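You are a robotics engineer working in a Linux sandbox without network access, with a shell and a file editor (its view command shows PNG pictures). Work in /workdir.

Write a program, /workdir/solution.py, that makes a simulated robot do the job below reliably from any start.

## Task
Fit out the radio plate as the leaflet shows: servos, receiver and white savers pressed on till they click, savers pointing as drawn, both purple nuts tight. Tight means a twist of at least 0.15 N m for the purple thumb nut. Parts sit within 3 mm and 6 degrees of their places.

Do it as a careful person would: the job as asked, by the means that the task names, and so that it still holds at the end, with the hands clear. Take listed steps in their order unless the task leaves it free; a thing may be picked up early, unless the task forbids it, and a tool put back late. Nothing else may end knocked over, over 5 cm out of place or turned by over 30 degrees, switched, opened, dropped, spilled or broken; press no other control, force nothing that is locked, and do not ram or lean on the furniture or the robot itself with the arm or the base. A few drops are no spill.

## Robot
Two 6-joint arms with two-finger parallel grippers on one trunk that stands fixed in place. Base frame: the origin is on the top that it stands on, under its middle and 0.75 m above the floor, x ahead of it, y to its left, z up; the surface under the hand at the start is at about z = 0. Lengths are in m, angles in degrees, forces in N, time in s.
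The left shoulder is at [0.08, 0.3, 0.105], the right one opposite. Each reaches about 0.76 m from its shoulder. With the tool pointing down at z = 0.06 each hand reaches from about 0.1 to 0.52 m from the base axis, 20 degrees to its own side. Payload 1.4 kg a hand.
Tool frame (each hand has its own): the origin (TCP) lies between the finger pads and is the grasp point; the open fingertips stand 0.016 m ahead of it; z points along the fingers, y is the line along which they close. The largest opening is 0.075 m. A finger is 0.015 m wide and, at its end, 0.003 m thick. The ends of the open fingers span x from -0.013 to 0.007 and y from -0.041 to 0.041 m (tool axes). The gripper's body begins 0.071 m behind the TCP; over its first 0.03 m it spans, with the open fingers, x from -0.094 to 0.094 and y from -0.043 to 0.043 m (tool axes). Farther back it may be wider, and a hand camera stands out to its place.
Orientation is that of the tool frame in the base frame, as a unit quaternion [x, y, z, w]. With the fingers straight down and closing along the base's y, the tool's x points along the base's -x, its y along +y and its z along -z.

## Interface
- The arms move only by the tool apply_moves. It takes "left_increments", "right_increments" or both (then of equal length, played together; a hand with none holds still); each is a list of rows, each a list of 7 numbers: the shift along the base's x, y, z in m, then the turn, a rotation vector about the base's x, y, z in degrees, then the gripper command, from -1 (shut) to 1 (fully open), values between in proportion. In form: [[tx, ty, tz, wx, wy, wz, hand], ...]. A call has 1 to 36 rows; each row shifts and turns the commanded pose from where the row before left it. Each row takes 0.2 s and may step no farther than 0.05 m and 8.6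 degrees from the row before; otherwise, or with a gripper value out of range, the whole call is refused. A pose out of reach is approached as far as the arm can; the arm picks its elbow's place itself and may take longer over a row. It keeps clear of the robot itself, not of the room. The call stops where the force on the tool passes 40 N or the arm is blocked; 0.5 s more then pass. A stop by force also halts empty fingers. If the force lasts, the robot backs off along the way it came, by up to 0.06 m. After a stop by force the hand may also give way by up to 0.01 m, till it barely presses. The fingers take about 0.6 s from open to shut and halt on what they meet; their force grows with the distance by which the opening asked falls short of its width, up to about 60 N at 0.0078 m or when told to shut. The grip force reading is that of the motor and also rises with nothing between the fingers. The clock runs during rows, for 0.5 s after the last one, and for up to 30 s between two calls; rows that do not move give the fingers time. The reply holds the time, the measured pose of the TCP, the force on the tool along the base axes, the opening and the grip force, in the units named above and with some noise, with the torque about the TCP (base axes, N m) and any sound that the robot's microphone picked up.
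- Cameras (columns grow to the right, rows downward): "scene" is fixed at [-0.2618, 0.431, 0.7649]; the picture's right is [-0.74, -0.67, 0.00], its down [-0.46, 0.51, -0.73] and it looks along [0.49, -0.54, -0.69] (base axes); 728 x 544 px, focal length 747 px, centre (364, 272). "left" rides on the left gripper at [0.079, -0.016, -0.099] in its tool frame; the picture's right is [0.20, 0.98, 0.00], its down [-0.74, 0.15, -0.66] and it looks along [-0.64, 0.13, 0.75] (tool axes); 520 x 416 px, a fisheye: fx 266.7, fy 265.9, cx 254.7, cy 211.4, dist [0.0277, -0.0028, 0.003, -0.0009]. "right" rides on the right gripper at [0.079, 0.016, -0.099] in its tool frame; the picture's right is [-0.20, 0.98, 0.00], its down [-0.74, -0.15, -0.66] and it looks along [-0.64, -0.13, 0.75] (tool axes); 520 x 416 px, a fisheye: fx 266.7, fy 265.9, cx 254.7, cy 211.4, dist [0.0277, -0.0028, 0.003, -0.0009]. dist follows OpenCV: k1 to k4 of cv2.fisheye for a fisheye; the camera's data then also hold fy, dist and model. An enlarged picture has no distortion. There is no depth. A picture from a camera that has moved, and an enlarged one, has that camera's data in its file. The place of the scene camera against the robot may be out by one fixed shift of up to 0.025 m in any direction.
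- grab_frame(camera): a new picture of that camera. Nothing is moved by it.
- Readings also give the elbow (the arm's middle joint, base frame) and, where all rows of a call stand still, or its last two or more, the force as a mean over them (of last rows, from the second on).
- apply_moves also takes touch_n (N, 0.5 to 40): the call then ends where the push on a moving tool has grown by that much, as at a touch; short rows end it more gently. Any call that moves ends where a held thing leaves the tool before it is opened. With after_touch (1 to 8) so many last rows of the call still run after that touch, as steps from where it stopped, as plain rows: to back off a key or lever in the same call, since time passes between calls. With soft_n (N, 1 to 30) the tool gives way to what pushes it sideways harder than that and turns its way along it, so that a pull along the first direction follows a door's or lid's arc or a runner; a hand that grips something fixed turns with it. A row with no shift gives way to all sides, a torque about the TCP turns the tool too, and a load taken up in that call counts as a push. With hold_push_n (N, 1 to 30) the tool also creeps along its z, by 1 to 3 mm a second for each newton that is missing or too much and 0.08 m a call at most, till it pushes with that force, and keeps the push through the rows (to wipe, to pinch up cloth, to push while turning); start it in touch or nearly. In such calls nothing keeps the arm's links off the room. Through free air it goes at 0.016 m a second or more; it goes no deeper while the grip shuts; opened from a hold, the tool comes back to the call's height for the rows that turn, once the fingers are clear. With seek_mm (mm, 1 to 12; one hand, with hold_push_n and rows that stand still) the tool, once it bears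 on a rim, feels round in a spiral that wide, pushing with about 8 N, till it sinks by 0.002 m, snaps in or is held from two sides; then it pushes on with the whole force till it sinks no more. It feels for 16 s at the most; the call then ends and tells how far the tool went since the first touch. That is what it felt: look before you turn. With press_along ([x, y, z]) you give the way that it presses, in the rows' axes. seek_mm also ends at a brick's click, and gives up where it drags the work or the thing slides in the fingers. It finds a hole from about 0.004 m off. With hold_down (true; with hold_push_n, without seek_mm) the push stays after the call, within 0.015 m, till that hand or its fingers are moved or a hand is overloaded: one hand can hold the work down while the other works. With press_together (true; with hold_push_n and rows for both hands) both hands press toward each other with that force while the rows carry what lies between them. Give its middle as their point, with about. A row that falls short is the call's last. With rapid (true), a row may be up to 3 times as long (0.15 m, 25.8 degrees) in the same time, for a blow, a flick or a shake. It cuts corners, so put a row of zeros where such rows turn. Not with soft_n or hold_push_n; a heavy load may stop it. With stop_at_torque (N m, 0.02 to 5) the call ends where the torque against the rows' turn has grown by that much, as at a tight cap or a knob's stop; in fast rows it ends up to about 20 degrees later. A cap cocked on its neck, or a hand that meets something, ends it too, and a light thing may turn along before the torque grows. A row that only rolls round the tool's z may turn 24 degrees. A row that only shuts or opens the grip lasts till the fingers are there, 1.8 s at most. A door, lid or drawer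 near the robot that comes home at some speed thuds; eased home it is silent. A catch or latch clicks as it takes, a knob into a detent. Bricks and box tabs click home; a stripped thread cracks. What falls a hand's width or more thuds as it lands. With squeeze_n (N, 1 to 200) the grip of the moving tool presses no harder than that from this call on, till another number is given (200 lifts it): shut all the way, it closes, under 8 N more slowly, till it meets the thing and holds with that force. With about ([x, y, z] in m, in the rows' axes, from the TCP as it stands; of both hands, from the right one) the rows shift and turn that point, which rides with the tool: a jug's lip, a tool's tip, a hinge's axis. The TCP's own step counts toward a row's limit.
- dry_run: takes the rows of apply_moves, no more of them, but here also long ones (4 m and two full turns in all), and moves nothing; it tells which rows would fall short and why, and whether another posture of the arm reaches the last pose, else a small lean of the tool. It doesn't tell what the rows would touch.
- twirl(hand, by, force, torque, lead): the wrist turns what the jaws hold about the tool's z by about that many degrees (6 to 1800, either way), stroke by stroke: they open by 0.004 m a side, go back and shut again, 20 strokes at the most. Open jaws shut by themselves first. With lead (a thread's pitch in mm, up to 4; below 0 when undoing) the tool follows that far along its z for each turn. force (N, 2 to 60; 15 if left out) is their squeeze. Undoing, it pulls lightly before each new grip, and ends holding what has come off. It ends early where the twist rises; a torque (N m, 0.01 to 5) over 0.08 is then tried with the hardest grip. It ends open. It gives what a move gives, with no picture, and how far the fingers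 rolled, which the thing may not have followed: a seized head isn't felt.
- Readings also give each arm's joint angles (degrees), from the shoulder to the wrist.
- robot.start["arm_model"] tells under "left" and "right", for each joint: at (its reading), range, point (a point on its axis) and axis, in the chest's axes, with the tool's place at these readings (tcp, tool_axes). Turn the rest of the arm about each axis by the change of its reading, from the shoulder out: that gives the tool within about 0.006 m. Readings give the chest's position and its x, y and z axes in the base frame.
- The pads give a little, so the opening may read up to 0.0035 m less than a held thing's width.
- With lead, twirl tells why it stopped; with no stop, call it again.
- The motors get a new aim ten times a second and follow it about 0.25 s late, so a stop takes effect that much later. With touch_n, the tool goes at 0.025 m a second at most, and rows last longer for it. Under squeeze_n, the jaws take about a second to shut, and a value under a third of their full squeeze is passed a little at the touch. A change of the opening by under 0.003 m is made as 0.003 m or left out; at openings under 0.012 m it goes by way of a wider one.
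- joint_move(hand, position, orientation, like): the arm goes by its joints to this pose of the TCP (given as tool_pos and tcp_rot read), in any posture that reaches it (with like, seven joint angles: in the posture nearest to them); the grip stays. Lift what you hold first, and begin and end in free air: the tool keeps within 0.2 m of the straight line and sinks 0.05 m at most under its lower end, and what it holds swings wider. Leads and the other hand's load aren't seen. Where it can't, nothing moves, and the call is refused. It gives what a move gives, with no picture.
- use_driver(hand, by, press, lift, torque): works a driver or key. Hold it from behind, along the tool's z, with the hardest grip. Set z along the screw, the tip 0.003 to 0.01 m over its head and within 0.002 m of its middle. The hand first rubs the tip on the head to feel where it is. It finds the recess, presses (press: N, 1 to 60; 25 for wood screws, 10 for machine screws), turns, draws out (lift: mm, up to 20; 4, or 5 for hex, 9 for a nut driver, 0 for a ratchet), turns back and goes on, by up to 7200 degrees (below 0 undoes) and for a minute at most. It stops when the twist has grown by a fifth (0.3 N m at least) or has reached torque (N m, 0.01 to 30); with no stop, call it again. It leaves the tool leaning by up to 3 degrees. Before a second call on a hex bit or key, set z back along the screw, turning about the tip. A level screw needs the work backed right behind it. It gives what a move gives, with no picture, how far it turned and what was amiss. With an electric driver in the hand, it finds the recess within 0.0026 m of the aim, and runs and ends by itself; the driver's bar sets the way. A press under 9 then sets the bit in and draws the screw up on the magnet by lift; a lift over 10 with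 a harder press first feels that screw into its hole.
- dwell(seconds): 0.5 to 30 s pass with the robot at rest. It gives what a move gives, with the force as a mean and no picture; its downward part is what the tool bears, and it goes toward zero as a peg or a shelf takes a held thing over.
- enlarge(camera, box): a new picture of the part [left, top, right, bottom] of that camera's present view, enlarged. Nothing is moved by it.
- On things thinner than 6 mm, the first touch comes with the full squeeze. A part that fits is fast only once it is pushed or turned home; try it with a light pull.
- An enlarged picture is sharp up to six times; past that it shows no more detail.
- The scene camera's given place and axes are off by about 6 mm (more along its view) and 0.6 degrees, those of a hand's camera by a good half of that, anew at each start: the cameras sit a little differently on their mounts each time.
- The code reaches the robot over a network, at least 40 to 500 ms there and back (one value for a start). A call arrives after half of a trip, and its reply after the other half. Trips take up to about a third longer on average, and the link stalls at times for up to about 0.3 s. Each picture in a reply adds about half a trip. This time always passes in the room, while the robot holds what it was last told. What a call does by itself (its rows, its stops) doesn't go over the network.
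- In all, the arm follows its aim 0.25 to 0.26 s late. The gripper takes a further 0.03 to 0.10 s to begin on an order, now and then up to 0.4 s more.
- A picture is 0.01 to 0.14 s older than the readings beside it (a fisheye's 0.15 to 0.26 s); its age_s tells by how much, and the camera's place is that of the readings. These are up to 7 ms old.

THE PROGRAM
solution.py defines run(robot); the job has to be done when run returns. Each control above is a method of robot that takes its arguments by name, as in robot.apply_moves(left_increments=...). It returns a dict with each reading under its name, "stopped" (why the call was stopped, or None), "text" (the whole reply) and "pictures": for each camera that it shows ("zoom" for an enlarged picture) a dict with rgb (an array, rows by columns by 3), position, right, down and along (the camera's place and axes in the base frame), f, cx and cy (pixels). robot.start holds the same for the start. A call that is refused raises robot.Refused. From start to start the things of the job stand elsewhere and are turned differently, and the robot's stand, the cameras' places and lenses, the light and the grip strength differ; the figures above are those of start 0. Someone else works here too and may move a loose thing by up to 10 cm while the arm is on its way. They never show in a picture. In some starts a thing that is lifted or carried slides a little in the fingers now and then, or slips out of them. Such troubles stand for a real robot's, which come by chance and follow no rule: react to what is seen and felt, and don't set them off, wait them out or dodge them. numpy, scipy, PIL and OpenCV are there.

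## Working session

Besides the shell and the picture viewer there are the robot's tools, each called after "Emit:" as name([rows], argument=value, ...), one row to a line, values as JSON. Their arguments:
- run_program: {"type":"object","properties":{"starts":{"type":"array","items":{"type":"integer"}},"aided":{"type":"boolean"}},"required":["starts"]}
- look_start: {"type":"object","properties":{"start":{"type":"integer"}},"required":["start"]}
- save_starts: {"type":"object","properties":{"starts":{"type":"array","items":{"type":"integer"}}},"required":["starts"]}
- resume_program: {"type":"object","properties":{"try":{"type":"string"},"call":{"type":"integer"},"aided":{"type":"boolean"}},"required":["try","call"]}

Start 0 reads:
t: 0.0
left_tool_pos: [0.3972, 0.2926, 0.1135]
left_tcp_rot: [-0.003, 1.0, -0.008, -0.006]
left_contact_force: [0.1, 0.3, 0.5]
left_moment: [-0.03, -0.01, 0.02]
left_width: 0.0749
left_finger_force: 0.0
left_joint angles: [0.6, 25.1, 0.0, 76.6, 79.0, 89.0, 0.9]
left_elbow: [0.1921, 0.2989, 0.344]
right_tool_pos: [0.3976, -0.2945, 0.122]
right_tcp_rot: [-0.01, 1.0, 0.006, -0.01]
right_contact_force: [-0.3, 0.6, -1.0]
right_moment: [0.02, 0.0, -0.01]
right_width: 0.0749
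right_finger_force: 0.3
right_joint angles: [0.6, 25.8, 0.0, 73.7, 81.6, 89.3, -0.6]
right_elbow: [0.1952, -0.2979, 0.3432]
chest position: [-0.0001, 0.0, 0.1053]
chest axes: [[1.0, 0.0, 0.0], [0.0, 1.0, 0.0], [0.0, 0.0, 1.0]]
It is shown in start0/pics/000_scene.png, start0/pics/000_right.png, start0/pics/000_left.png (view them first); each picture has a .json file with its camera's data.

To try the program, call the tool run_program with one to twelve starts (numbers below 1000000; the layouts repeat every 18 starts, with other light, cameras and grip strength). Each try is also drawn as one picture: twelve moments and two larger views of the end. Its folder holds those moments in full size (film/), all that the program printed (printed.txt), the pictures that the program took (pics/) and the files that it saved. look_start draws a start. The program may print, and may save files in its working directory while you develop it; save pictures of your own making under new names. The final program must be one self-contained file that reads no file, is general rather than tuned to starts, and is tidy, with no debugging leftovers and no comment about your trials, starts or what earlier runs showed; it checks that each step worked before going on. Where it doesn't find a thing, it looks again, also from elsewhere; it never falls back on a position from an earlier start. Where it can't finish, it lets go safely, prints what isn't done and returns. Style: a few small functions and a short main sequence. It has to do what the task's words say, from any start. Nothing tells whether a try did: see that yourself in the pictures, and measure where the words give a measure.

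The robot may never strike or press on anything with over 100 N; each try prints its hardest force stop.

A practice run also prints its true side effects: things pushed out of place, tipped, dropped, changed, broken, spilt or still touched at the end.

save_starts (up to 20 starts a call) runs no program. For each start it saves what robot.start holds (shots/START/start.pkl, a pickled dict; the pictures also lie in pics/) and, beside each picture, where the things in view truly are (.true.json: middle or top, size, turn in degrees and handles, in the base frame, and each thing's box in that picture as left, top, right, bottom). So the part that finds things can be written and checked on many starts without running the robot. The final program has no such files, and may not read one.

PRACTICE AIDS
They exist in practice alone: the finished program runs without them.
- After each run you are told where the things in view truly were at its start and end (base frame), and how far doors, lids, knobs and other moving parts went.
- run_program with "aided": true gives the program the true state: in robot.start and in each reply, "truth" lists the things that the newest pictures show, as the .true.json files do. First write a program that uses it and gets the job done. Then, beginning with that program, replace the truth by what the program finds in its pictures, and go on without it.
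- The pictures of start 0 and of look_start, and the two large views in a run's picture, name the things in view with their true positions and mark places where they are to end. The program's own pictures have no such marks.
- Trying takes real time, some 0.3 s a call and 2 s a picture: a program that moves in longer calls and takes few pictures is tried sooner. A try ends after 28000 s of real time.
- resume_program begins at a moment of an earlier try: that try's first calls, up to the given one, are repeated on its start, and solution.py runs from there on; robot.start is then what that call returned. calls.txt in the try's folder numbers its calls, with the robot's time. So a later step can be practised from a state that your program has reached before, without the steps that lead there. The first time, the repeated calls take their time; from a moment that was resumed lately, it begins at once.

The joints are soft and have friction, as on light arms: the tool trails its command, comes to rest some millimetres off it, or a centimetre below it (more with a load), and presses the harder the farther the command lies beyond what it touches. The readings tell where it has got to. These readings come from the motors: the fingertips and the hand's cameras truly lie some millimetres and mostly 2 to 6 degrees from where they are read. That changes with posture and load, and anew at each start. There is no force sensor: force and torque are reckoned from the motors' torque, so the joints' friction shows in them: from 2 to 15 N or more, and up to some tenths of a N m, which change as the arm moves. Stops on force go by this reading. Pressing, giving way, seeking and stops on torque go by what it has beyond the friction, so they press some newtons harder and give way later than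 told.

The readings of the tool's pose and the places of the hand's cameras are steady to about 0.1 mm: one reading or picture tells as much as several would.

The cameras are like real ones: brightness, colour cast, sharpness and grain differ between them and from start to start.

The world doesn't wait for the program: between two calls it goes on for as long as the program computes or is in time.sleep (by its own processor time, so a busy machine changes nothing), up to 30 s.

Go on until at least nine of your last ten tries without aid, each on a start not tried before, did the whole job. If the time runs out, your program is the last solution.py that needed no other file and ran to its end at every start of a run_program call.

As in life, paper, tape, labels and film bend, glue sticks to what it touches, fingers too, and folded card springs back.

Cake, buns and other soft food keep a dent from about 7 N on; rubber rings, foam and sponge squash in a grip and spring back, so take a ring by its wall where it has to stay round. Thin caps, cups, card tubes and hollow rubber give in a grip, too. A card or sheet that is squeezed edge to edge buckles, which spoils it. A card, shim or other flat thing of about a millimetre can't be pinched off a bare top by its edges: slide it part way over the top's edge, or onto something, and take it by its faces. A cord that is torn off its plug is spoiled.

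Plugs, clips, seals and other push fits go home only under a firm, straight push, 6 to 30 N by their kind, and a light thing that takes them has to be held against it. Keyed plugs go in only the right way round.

```bash
cd /workdir; ls -laR . | head -60; cat start0/pics/*.json; nproc; free -g; python3 -c "import numpy, scipy, cv2, PIL; print(numpy.__version__, scipy.__version__, cv2.__version__, PIL.__version__)"; python3 --version; pip list 2>/dev/null
```

```text
.:
total 16
drwxr-xr-x  4 agent agent 4096 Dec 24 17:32 .
drwxr-xr-x 22 root  root  4096 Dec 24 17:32 ..
drwxr-xr-x  2 agent agent 4096 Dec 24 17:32 pics
drwxr-xr-x  3 agent agent 4096 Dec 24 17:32 start0

./pics:
total 8
drwxr-xr-x 2 agent agent 4096 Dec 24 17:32 .
drwxr-xr-x 4 agent agent 4096 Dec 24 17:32 ..

./start0:
total 12
drwxr-xr-x 3 agent agent 4096 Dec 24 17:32 .
drwxr-xr-x 4 agent agent 4096 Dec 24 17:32 ..
drwxr-xr-x 2 agent agent 4096 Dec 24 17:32 pics

./start0/pics:
total 1340
drwxr-xr-x 2 agent agent   4096 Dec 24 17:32 .
drwxr-xr-x 3 agent agent   4096 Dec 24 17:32 ..
-rw-r--r-- 1 agent agent    274 Jan  1  1970 000_left.json
-rw-r--r-- 1 agent agent 323580 Jan  1  1970 000_left.png
-rw-r--r-- 1 agent agent    275 Jan  1  1970 000_right.json
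-rw-r--r-- 1 agent agent 340023 Jan  1  1970 000_right.png
-rw-r--r-- 1 agent agent    197 Jan  1  1970 000_scene.json
-rw-r--r-- 1 agent agent 681372 Jan  1  1970 000_scene.png
{"position": [0.3198, 0.2777, 0.2147], "right": [-0.2088, 0.9779, -0.0144], "down": [0.7454, 0.1687, 0.6449], "along": [0.6331, 0.124, -0.7641], "f": 266.7, "cx": 254.7, "cy": 211.4, "fy": 265.9, "dist": [0.0277, -0.0028, 0.003, -0.0009], "model": "fisheye", "age_s": 0.185}{"position": [0.3209, -0.2814, 0.2239], "right": [0.1821, 0.9832, 0.0079], "down": [0.7541, -0.1447, 0.6406], "along": [0.631, -0.1106, -0.7679], "f": 266.7, "cx": 254.7, "cy": 211.4, "fy": 265.9, "dist": [0.0277, -0.0028, 0.003, -0.0009], "model": "fisheye", "age_s": 0.236}{"position": [-0.2618, 0.431, 0.7649], "right": [-0.7441, -0.6681, 0.0], "down": [-0.4587, 0.5109, -0.727], "along": [0.4857, -0.541, -0.6866], "f": 747.3, "cx": 364.0, "cy": 272.0, "age_s": 0.055}2
               total        used        free      shared  buff/cache   available
Mem:               3           0           3           0           0           3
Swap:              0           0           0
2.3.5 1.16.1 4.12.0 12.3.0
Python 3.13.15
```

View /workdir/start0/pics/000_scene.png

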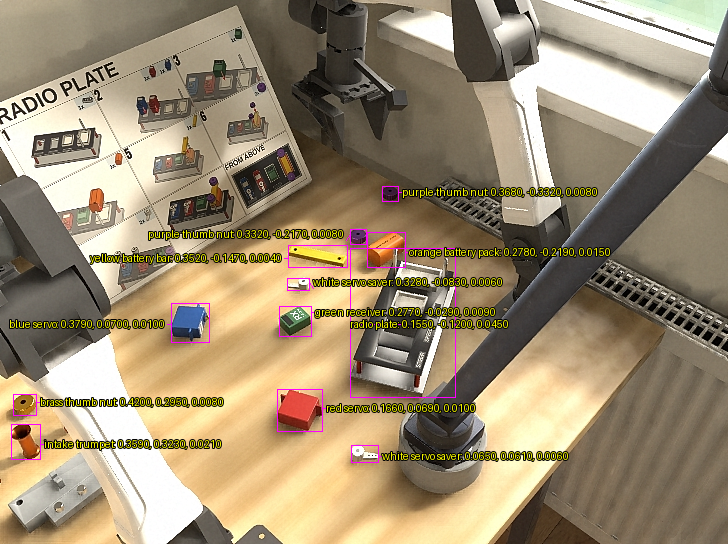

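View /workdir/start0/pics/000_right.png

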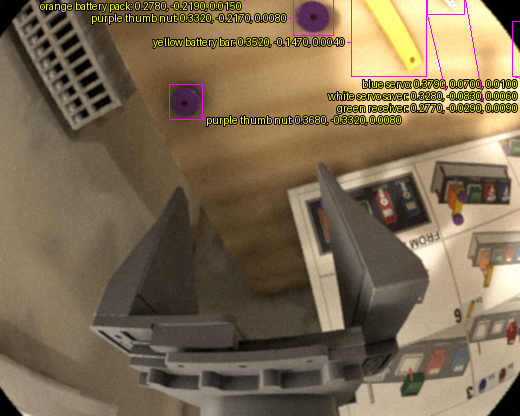

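View /workdir/start0/pics/000_left.png

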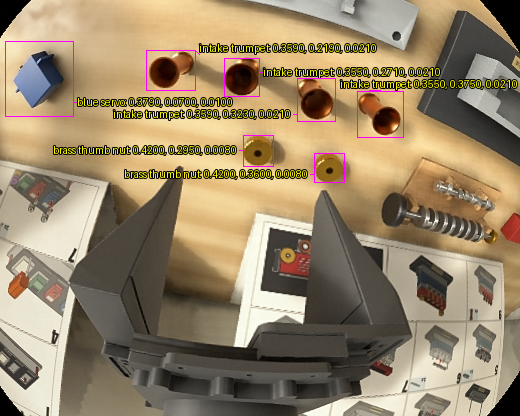

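Emit:
save_starts(starts=[0,1,2,3,4,5,6,7,8,9,10,11,12,13,14,15,16,17])

```text
shots/0: start.pkl, pics/000_scene.true.json, pics/000_right.true.json, pics/000_left.true.json
shots/1: start.pkl, pics/000_scene.true.json, pics/000_right.true.json, pics/000_left.true.json
shots/2: start.pkl, pics/000_scene.true.json, pics/000_right.true.json, pics/000_left.true.json
shots/3: start.pkl, pics/000_scene.true.json, pics/000_right.true.json, pics/000_left.true.json
shots/4: start.pkl, pics/000_scene.true.json, pics/000_right.true.json, pics/000_left.true.json
shots/5: start.pkl, pics/000_scene.true.json, pics/000_right.true.json, pics/000_left.true.json
shots/6: start.pkl, pics/000_scene.true.json, pics/000_right.true.json, pics/000_left.true.json
shots/7: start.pkl, pics/000_scene.true.json, pics/000_right.true.json, pics/000_left.true.json
shots/8: start.pkl, pics/000_scene.true.json, pics/000_right.true.json, pics/000_left.true.json
shots/9: start.pkl, pics/000_scene.true.json, pics/000_right.true.json, pics/000_left.true.json
shots/10: start.pkl, pics/000_scene.true.json, pics/000_right.true.json, pics/000_left.true.json
shots/11: start.pkl, pics/000_scene.true.json, pics/000_right.true.json, pics/000_left.true.json
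shots/12: start.pkl, pics/000_scene.true.json, pics/000_right.true.json, pics/000_left.true.json
shots/13: start.pkl, pics/000_scene.true.json, pics/000_right.true.json, pics/000_left.true.json
shots/14: start.pkl, pics/000_scene.true.json, pics/000_right.true.json, pics/000_left.true.json
shots/15: start.pkl, pics/000_scene.true.json, pics/000_right.true.json, pics/000_left.true.json
shots/16: start.pkl, pics/000_scene.true.json, pics/000_right.true.json, pics/000_left.true.json
shots/17: start.pkl, pics/000_scene.true.json, pics/000_right.true.json, pics/000_left.true.json
```

```bash
cd /workdir; cat > solution.py <<'EOF'
import numpy as np
from PIL import Image
def run(robot):
    print(robot.start.keys())
    print(robot.start['text'])
    print(robot.start['arm_model'])
    for i,b in enumerate([[0,0,320,320],[0,80,130,210],[90,40,220,170],[180,0,310,130],[30,150,160,280],[120,110,250,240],[190,80,320,210],[80,200,210,330],[150,160,280,290],[330,230,480,410],[270,200,420,350],[260,370,400,480]]):
        r=robot.enlarge(camera='scene',box=b)
        p=r['pictures']['zoom']
        print(i,b,p['rgb'].shape,{k:v for k,v in p.items() if k!='rgb'})
    print(r['text'])
EOF
```

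```text
(no output)
```

Emit:
run_program(starts=[0], aided=true)

```text
start 0: the program ran to its end; ended at 3 s after 12 calls; force stops 0; side effects: none; picture: runs/002_start0/film.png
truly, at the start (base frame, m): radio plate middle [0.155, -0.12, 0.045], turned -65.0 degrees; orange battery pack middle [0.278, -0.219, 0.015], turned -4.0 degrees; yellow battery bar middle [0.352, -0.147, 0.004], turned -64.0 degrees; blue servo middle [0.379, 0.07, 0.01], turned -31.0 degrees; white servo saver middle [0.065, 0.061, 0.006], turned -52.0 degrees; red servo middle [0.166, 0.069, 0.01], turned 44.0 degrees; white servo saver middle [0.328, -0.083, 0.006], turned 131.0 degrees; green receiver middle [0.277, -0.029, 0.009], turned -9.0 degrees; purple thumb nut middle [0.332, -0.217, 0.008], turned -94.0 degrees; purple thumb nut middle [0.368, -0.332, 0.008], turned 101.0 degrees; intake trumpet middle [0.355, 0.271, 0.021], turned -90.0 degrees; intake trumpet middle [0.359, 0.323, 0.021], turned -90.0 degrees; brass thumb nut middle [0.42, 0.295, 0.008], turned -90.0 degrees; intake trumpet middle [0.359, 0.219, 0.021], turned -90.0 degrees; brass thumb nut middle [0.42, 0.36, 0.008], turned -90.0 degrees; intake trumpet middle [0.355, 0.375, 0.021], turned -90.0 degrees
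truly, at the end (base frame, m): radio plate middle [0.155, -0.12, 0.045], turned -65.0 degrees; orange battery pack middle [0.278, -0.219, 0.015], turned -4.0 degrees; yellow battery bar middle [0.352, -0.147, 0.004], turned -64.0 degrees; blue servo middle [0.379, 0.07, 0.01], turned -31.0 degrees; white servo saver middle [0.065, 0.061, 0.006], turned -52.0 degrees; red servo middle [0.166, 0.069, 0.01], turned 44.0 degrees; white servo saver middle [0.328, -0.083, 0.006], turned 131.0 degrees; green receiver middle [0.277, -0.029, 0.009], turned -9.0 degrees; purple thumb nut middle [0.332, -0.217, 0.008], turned -94.0 degrees; purple thumb nut middle [0.368, -0.332, 0.008], turned 101.0 degrees; intake trumpet middle [0.355, 0.271, 0.021], turned -90.0 degrees; intake trumpet middle [0.359, 0.323, 0.021], turned -90.0 degrees; brass thumb nut middle [0.42, 0.295, 0.008], turned -90.0 degrees; intake trumpet middle [0.359, 0.219, 0.021], turned -90.0 degrees; brass thumb nut middle [0.42, 0.36, 0.008], turned -90.0 degrees; intake trumpet middle [0.355, 0.375, 0.021], turned -90.0 degrees
544, 728, 3) {'position': array([-0.2618,  0.431 ,  0.7649]), 'right': array([-0.7441, -0.6681,  0.    ]), 'down': array([-0.4587,  0.5109, -0.727 ]), 'along': array([ 0.4857, -0.541 , -0.6866]), 'f': 3127.2, 'cx': 862.0, 'cy': 1138.2, 'age_s': 0.068}
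4 [30, 150, 160, 280] (544, 728, 3) {'position': array([-0.2618,  0.431 ,  0.7649]), 'right': array([-0.7441, -0.6681,  0.    ]), 'down': array([-0.4587,  0.5109, -0.727 ]), 'along': array([ 0.4857, -0.541 , -0.6866]), 'f': 3127.2, 'cx': 1489.7, 'cy': 510.5, 'age_s': 0.055}
5 [120, 110, 250, 240] (544, 728, 3) {'position': array([-0.2618,  0.431 ,  0.7649]), 'right': array([-0.7441, -0.6681,  0.    ]), 'down': array([-0.4587,  0.5109, -0.727 ]), 'along': array([ 0.4857, -0.541 , -0.6866]), 'f': 3127.2, 'cx': 1113.0, 'cy': 677.9, 'age_s': 0.105}
6 [190, 80, 320, 210] (544, 728, 3) {'position': array([-0.2618,  0.431 ,  0.7649]), 'right': array([-0.7441, -0.6681,  0.    ]), 'down': array([-0.4587,  0.5109, -0.727 ]), 'along': array([ 0.4857, -0.541 , -0.6866]), 'f': 3127.2, 'cx': 820.1, 'cy': 803.4, 'age_s': 0.082}
7 [80, 200, 210, 330] (544, 728, 3) {'position': array([-0.2618,  0.431 ,  0.7649]), 'right': array([-0.7441, -0.6681,  0.    ]), 'down': array([-0.4587,  0.5109, -0.727 ]), 'along': array([ 0.4857, -0.541 , -0.6866]), 'f': 3127.2, 'cx': 1280.4, 'cy': 301.3, 'age_s': 0.066}
8 [150, 160, 280, 290] (544, 728, 3) {'position': array([-0.2618,  0.431 ,  0.7649]), 'right': array([-0.7441, -0.6681,  0.    ]), 'down': array([-0.4587,  0.5109, -0.727 ]), 'along': array([ 0.4857, -0.541 , -0.6866]), 'f': 3127.2, 'cx': 987.5, 'cy': 468.7, 'age_s': 0.089}
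9 [330, 230, 480, 410] (544, 728, 3) {'position': array([-0.2618,  0.431 ,  0.7649]), 'right': array([-0.7441, -0.6681,  0.    ]), 'down': array([-0.4587,  0.5109, -0.727 ]), 'along': array([ 0.4857, -0.541 , -0.6866]), 'f': 2258.5, 'cx': 240.1, 'cy': 126.9, 'age_s': 0.076}
10 [270, 200, 420, 350] (544, 728, 3) {'position': array([-0.2618,  0.431 ,  0.7649]), 'right': array([-0.7441, -0.6681,  0.    ]), 'down': array([-0.4587,  0.5109, -0.727 ]), 'along': array([ 0.4857, -0.541 , -0.6866]), 'f': 2710.3, 'cx': 432.9, 'cy': 261.1, 'age_s': 0.09}
11 [260, 370, 400, 480] (544, 728, 3) {'position': array([-0.2618,  0.431 ,  0.7649]), 'right': array([-0.7441, -0.6681,  0.    ]), 'down': array([-0.4587,  0.5109, -0.727 ]), 'along': array([ 0.4857, -0.541 , -0.6866]), 'f': 3695.8, 'cx': 532.1, 'cy': -484.7, 'age_s': 0.057}
4.95 times; it has an f, cx and cy of its own
```

```bash
cd /workdir; ls -R runs | head -70; head -c 5000 runs/002_start0/printed.txt; cat runs/002_start0/calls.txt; cat shots/0/pics/000_scene.true.json
```

```text
runs:
002_start0

runs/002_start0:
calls.txt
film
film.png
pics
printed.txt
solution.py

runs/002_start0/film:
00_0s.png
01_0s.png
02_0s.png
03_0s.png
04_0s.png
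05_0s.png
06_3s.png
07_3s.png
08_3s.png
09_3s.png
10_3s.png
11_3s.png

runs/002_start0/pics:
000_left.json
000_left.png
000_right.json
000_right.png
000_scene.json
000_scene.png
001_zoom.json
001_zoom.png
002_zoom.json
002_zoom.png
003_zoom.json
003_zoom.png
004_zoom.json
004_zoom.png
005_zoom.json
005_zoom.png
006_zoom.json
006_zoom.png
007_zoom.json
007_zoom.png
008_zoom.json
008_zoom.png
009_zoom.json
009_zoom.png
010_zoom.json
010_zoom.png
011_zoom.json
011_zoom.png
012_zoom.json
012_zoom.png
dict_keys(['stopped', 'text', 't', 'left_tool_pos', 'left_tcp_rot', 'left_contact_force', 'left_moment', 'left_width', 'left_finger_force', 'left_joint angles', 'left_elbow', 'right_tool_pos', 'right_tcp_rot', 'right_contact_force', 'right_moment', 'right_width', 'right_finger_force', 'right_joint angles', 'right_elbow', 'chest position', 'chest axes', 'truth', 'pictures', 'arm_model'])
t: 0.0
left_tool_pos: [0.3972, 0.2926, 0.1135]
left_tcp_rot: [-0.003, 1.0, -0.008, -0.006]
left_contact_force: [0.1, 0.3, 0.5]
left_moment: [-0.03, -0.01, 0.02]
left_width: 0.0749
left_finger_force: 0.0
left_joint angles: [0.6, 25.1, 0.0, 76.6, 79.0, 89.0, 0.9]
left_elbow: [0.1921, 0.2989, 0.344]
right_tool_pos: [0.3976, -0.2945, 0.122]
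right_tcp_rot: [-0.01, 1.0, 0.006, -0.01]
right_contact_force: [-0.3, 0.6, -1.0]
right_moment: [0.02, 0.0, -0.01]
right_width: 0.0749
right_finger_force: 0.3
right_joint angles: [0.6, 25.8, 0.0, 73.7, 81.6, 89.3, -0.6]
right_elbow: [0.1952, -0.2979, 0.3432]
chest position: [-0.0001, 0.0, 0.1053]
chest axes: [[1.0, 0.0, 0.0], [0.0, 1.0, 0.0], [0.0, 0.0, 1.0]]
{'left': {'at': [0.62, 25.06, 0.0, 76.59, 79.01, 89.04, 0.95], 'range': [[-148.0, 173.0], [-88.0, 118.0], [0.0, 0.0], [2.0, 175.0], [-88.0, 88.0], [2.0, 178.0], [-118.0, 118.0]], 'point': [[0.06, 0.3, -0.0409], [0.08, 0.2998, 0.0], [0.08, 0.2998, 0.0], [0.1918, 0.2986, 0.2392], [0.4439, 0.2958, 0.2485], [0.4825, 0.2954, 0.174], [0.4426, 0.2953, 0.1392]], 'axis': [[0.0, 0.0, -1.0], [0.0108, 0.9999, 0.0], [0.0, 0.0, 0.0], [0.0108, 0.9999, 0.0], [0.0108, 0.9999, 0.0], [0.9999, -0.0108, -0.0116], [0.0117, 0.0166, 0.9998]], 'slides': [False, False, False, False, False, False, False], 'tcp': [0.3971, 0.2929, 0.0087], 'tool_axes': [[-0.9999, -0.0057, 0.0118], [-0.0059, 0.9998, -0.0165], [-0.0117, -0.0166, -0.9998]]}, 'right': {'at': [0.64, 25.79, 0.0, 73.72, 81.59, 89.29, -0.58], 'range': [[-148.0, 173.0], [-88.0, 118.0], [0.0, 0.0], [2.0, 175.0], [-88.0, 88.0], [2.0, 178.0], [-118.0, 118.0]], 'point': [[0.06, -0.3, -0.0409], [0.08, -0.2998, 0.0], [0.08, -0.2998, 0.0], [0.1949, -0.2985, 0.2377], [0.4464, -0.2957, 0.2564], [0.4845, -0.2953, 0.1817], [0.4443, -0.2953, 0.1471]], 'axis': [[0.0, 0.0, 1.0], [-0.0111, 0.9999, 0.0], [0.0, 0.0, 0.0], [-0.0111, 0.9999, 0.0], [-0.0111, 0.9999, 0.0], [-0.9998, -0.0111, 0.0192], [-0.0193, 0.0122, -0.9997]], 'slides': [False, False, False, False, False, False, False], 'tcp': [0.3978, -0.2946, 0.017], 'tool_axes': [[-0.9996, -0.0212, 0.0191], [-0.021, 0.9997, 0.0126], [-0.0193, 0.0122, -0.9997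]]}}
0 [0, 0, 320, 320] (544, 728, 3) {'position': array([-0.2618,  0.431 ,  0.7649]), 'right': array([-0.7441, -0.6681,  0.    ]), 'down': array([-0.4587,  0.5109, -0.727 ]), 'along': array([ 0.4857, -0.541 , -0.6866]), 'f': 1270.4, 'cx': 618.8, 'cy': 462.4, 'age_s': 0.088}
1 [0, 80, 130, 210] (544, 728, 3) {'position': array([-0.2618,  0.431 ,  0.7649]), 'right': array([-0.7441, -0.6681,  0.    ]), 'down': array([-0.4587,  0.5109, -0.727 ]), 'along': array([ 0.4857, -0.541 , -0.6866]), 'f': 3127.2, 'cx': 1523.2, 'cy': 803.4, 'age_s': 0.101}
2 [90, 40, 220, 170] (544, 728, 3) {'position': array([-0.2618,  0.431 ,  0.7649]), 'right': array([-0.7441, -0.6681,  0.    ]), 'down': array([-0.4587,  0.5109, -0.727 ]), 'along': array([ 0.4857, -0.541 , -0.6866]), 'f': 3127.2, 'cx': 1238.6, 'cy': 970.8, 'age_s': 0.085}
3 [180, 0, 310, 130] (544, 728, 3) {'position': array([-0.2618,  0.431 ,  0.7649]), 'right': array([-0.7441, -0.6681,  0.    ]), 'down': array([-0.4587,  0.5109, -0.727 ]), 'along': array([ 0.4857, -0.541 , -0.6866]), 'f': 3127.2, 'cx': 862.0, 'cy': 1138.2, 'age_s': 0.068}
4 [30, 150, 160, 280] (544, 728, 3) {'position': array([-0.2618,  0.431 ,  0.7649]), 'right': array([-0.7441, -0.6681,  0.    ]), 'down': array([-0.4587,  0.5109, -0.727 ]), 'along': array([ 0.4857, -0.541 , -0.6866]), 'f': 3127.2, 'cx': 1489.7, 'cy': 510.5, 'age_s': 0.055}
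5 [120, 110, 250, 240] (544, 728, 3) {'position': array([-0.2618,  0.431 ,  0.7649]), 'right': array([-0.7441, -0.6681,  0.    ]), 'down': array([-0.4587,  0.5109, -0.727 ]), 'along': array([ 0.4857, -0.541 , -0.6866]), 'f': 3127.2, 'cx': 1113.0, 'cy': 677.9, 'age_s': 0.105}
6 [190, 80, 320, 210] (544, 728, 3) {'position': array([-0.2618,  0.431 ,  0.7649]), 'right': array([-0.7441, -0.6681,  0.    ]), 'down': array([-0.4587,  0.5109, -0.727 ]), 'along': array([ 0.4857, -0.541 , -0.6866]), 'f': 3127.2, 'cx': 820.1, 'cy': 803.4, 'age_s': 0.082}
7 [80, 200, 210, 330] (544, 728, 3) {'position': array([-0.2618,  0.431 ,  0.7649]), 'right': array([-0.7441, -0.6681,  0.    ]), 'down': array([-0.4587,  0.5109, -0.727 ]), 'along': array([ 0.4857, -0.541 , -0.6866]), 'f': 3127.2, 'cx': 1280.4, 'cy': 301.3, 'age_s': 0.066}
8 [150, 160, 280, 290] (544, 728, 3) {'position': array([-0.2618,  0.431 ,  0.7649]), 'right': array([-0.7441, -0.6681,  0.    ]), 'down': array([-0.4587,  0.5109, -0.727 ]), 'along': array([ 0.4857, -0.541 , -0.6866]), 'f': 3127.2, 'cx': 987.5, 'cy': 468.7, 'age_s': 1 0.1 s enlarge
2 0.4 s enlarge
3 0.6 s enlarge
4 0.9 s enlarge
5 1.2 s enlarge
6 1.4 s enlarge
7 1.8 s enlarge
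8 2.0 s enlarge
9 2.3 s enlarge
10 2.6 s enlarge
11 2.9 s enlarge
12 3.2 s enlarge
{"time_s": 0.0, "things": [{"name": "radio plate", "centre": [0.155, -0.12, 0.045], "size": [0.2, 0.096, 0.09], "yaw": -65.0, "tilt": 0, "foot_top_z": [0.0, 0.09], "box": [350, 248, 455, 397]}, {"name": "orange battery pack", "centre": [0.278, -0.219, 0.015], "size": [0.029, 0.052, 0.029], "yaw": -4.0, "tilt": 0, "foot_top_z": [0.0, 0.029], "box": [367, 232, 405, 267]}, {"name": "yellow battery bar", "centre": [0.352, -0.147, 0.004], "size": [0.018, 0.088, 0.008], "yaw": -64.0, "tilt": 0, "foot_top_z": [0.0, 0.008], "box": [288, 245, 347, 267]}, {"name": "blue servo", "centre": [0.379, 0.07, 0.01], "size": [0.02, 0.054, 0.044], "yaw": -31.0, "tilt": 90, "foot_top_z": [0.0, 0.02], "box": [171, 303, 209, 342]}, {"name": "white servo saver", "centre": [0.065, 0.061, 0.006], "size": [0.015, 0.031, 0.012], "yaw": -52.0, "tilt": 0, "foot_top_z": [0.0, 0.012], "box": [351, 445, 378, 462]}, {"name": "red servo", "centre": [0.166, 0.069, 0.01], "size": [0.02, 0.054, 0.044], "yaw": 44.0, "tilt": 90, "foot_top_z": [0.0, 0.02], "box": [277, 389, 322, 431]}, {"name": "white servo saver", "centre": [0.328, -0.083, 0.006], "size": [0.015, 0.031, 0.012], "yaw": 131.0, "tilt": 0, "foot_top_z": [0.0, 0.012], "box": [287, 278, 309, 290]}, {"name": "green receiver", "centre": [0.277, -0.029, 0.009], "size": [0.026, 0.036, 0.017], "yaw": -9.0, "tilt": 0, "foot_top_z": [0.0, 0.017], "box": [279, 306, 311, 336]}, {"name": "purple thumb nut", "centre": [0.332, -0.217, 0.008], "size": [0.024, 0.024, 0.015], "yaw": -94.0, "tilt": 0, "foot_top_z": [0.0, 0.015], "box": [350, 229, 366, 244]}, {"name": "purple thumb nut", "centre": [0.368, -0.332, 0.008], "size": [0.024, 0.024, 0.015], "yaw": 101.0, "tilt": 0, "foot_top_z":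 [0.0, 0.015], "box": [382, 186, 398, 201]}, {"name": "intake trumpet", "centre": [0.355, 0.271, 0.021], "size": [0.022, 0.021, 0.042], "yaw": -90.0, "tilt": 0, "foot_top_z": [0.0, 0.042]}, {"name": "intake trumpet", "centre": [0.359, 0.323, 0.021], "size": [0.022, 0.021, 0.042], "yaw": -90.0, "tilt": 0, "foot_top_z": [0.0, 0.042], "box": [11, 424, 40, 459]}, {"name": "brass thumb nut", "centre": [0.42, 0.295, 0.008], "size": [0.024, 0.024, 0.015], "yaw": -90.0, "tilt": 0, "foot_top_z": [0.0, 0.015], "box": [13, 394, 36, 415]}, {"name": "intake trumpet", "centre": [0.359, 0.219, 0.021], "size": [0.022, 0.021, 0.042], "yaw": -90.0, "tilt": 0, "foot_top_z": [0.0, 0.042]}, {"name": "brass thumb nut", "centre": [0.42, 0.36, 0.008], "size": [0.024, 0.024, 0.015], "yaw": -90.0, "tilt": 0, "foot_top_z": [0.0, 0.015]}, {"name": "intake trumpet", "centre": [0.355, 0.375, 0.021], "size": [0.022, 0.021, 0.042], "yaw": -90.0, "tilt": 0, "foot_top_z": [0.0, 0.042]}]}
```

View /workdir/runs/002_start0/pics/001_zoom.png

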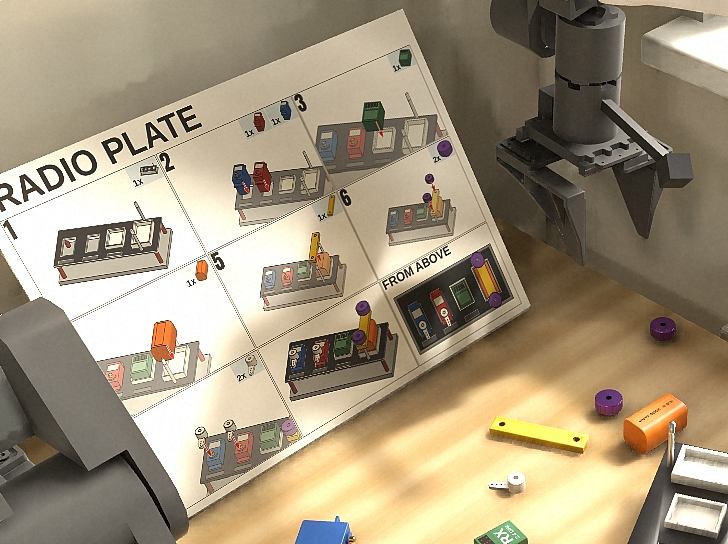

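```bash
cd /workdir; mkdir -p tmp; cat > mont.py <<'EOF'
import sys
from PIL import Image, ImageDraw
def mont(files,out,cols=2,scale=1.0,label=True):
    ims=[Image.open(f).convert('RGB') for f in files]
    ims=[i.resize((int(i.width*scale),int(i.height*scale)),Image.LANCZOS) for i in ims]
    w=max(i.width for i in ims);h=max(i.height for i in ims)
    rows=(len(ims)+cols-1)//cols
    M=Image.new('RGB',(w*cols,h*rows))
    for k,i in enumerate(ims):
        M.paste(i,((k%cols)*w,(k//cols)*h))
        if label:
            ImageDraw.Draw(M).text(((k%cols)*w+3,(k//cols)*h+3),'/'.join(files[k].split('/')[-3:]).replace('/pics','').replace('.png',''),fill=(255,0,255))
    M.save(out)
if __name__=='__main__':
    mont(sys.argv[4:],sys.argv[1],int(sys.argv[2]),float(sys.argv[3]))
EOF
p=runs/002_start0/pics
python3 mont.py tmp/a.png 2 1 $p/003_zoom.png $p/004_zoom.png $p/006_zoom.png $p/007_zoom.png
python3 mont.py tmp/b.png 2 1 $p/009_zoom.png $p/010_zoom.png $p/011_zoom.png $p/012_zoom.png
```

```text
(no output)
```

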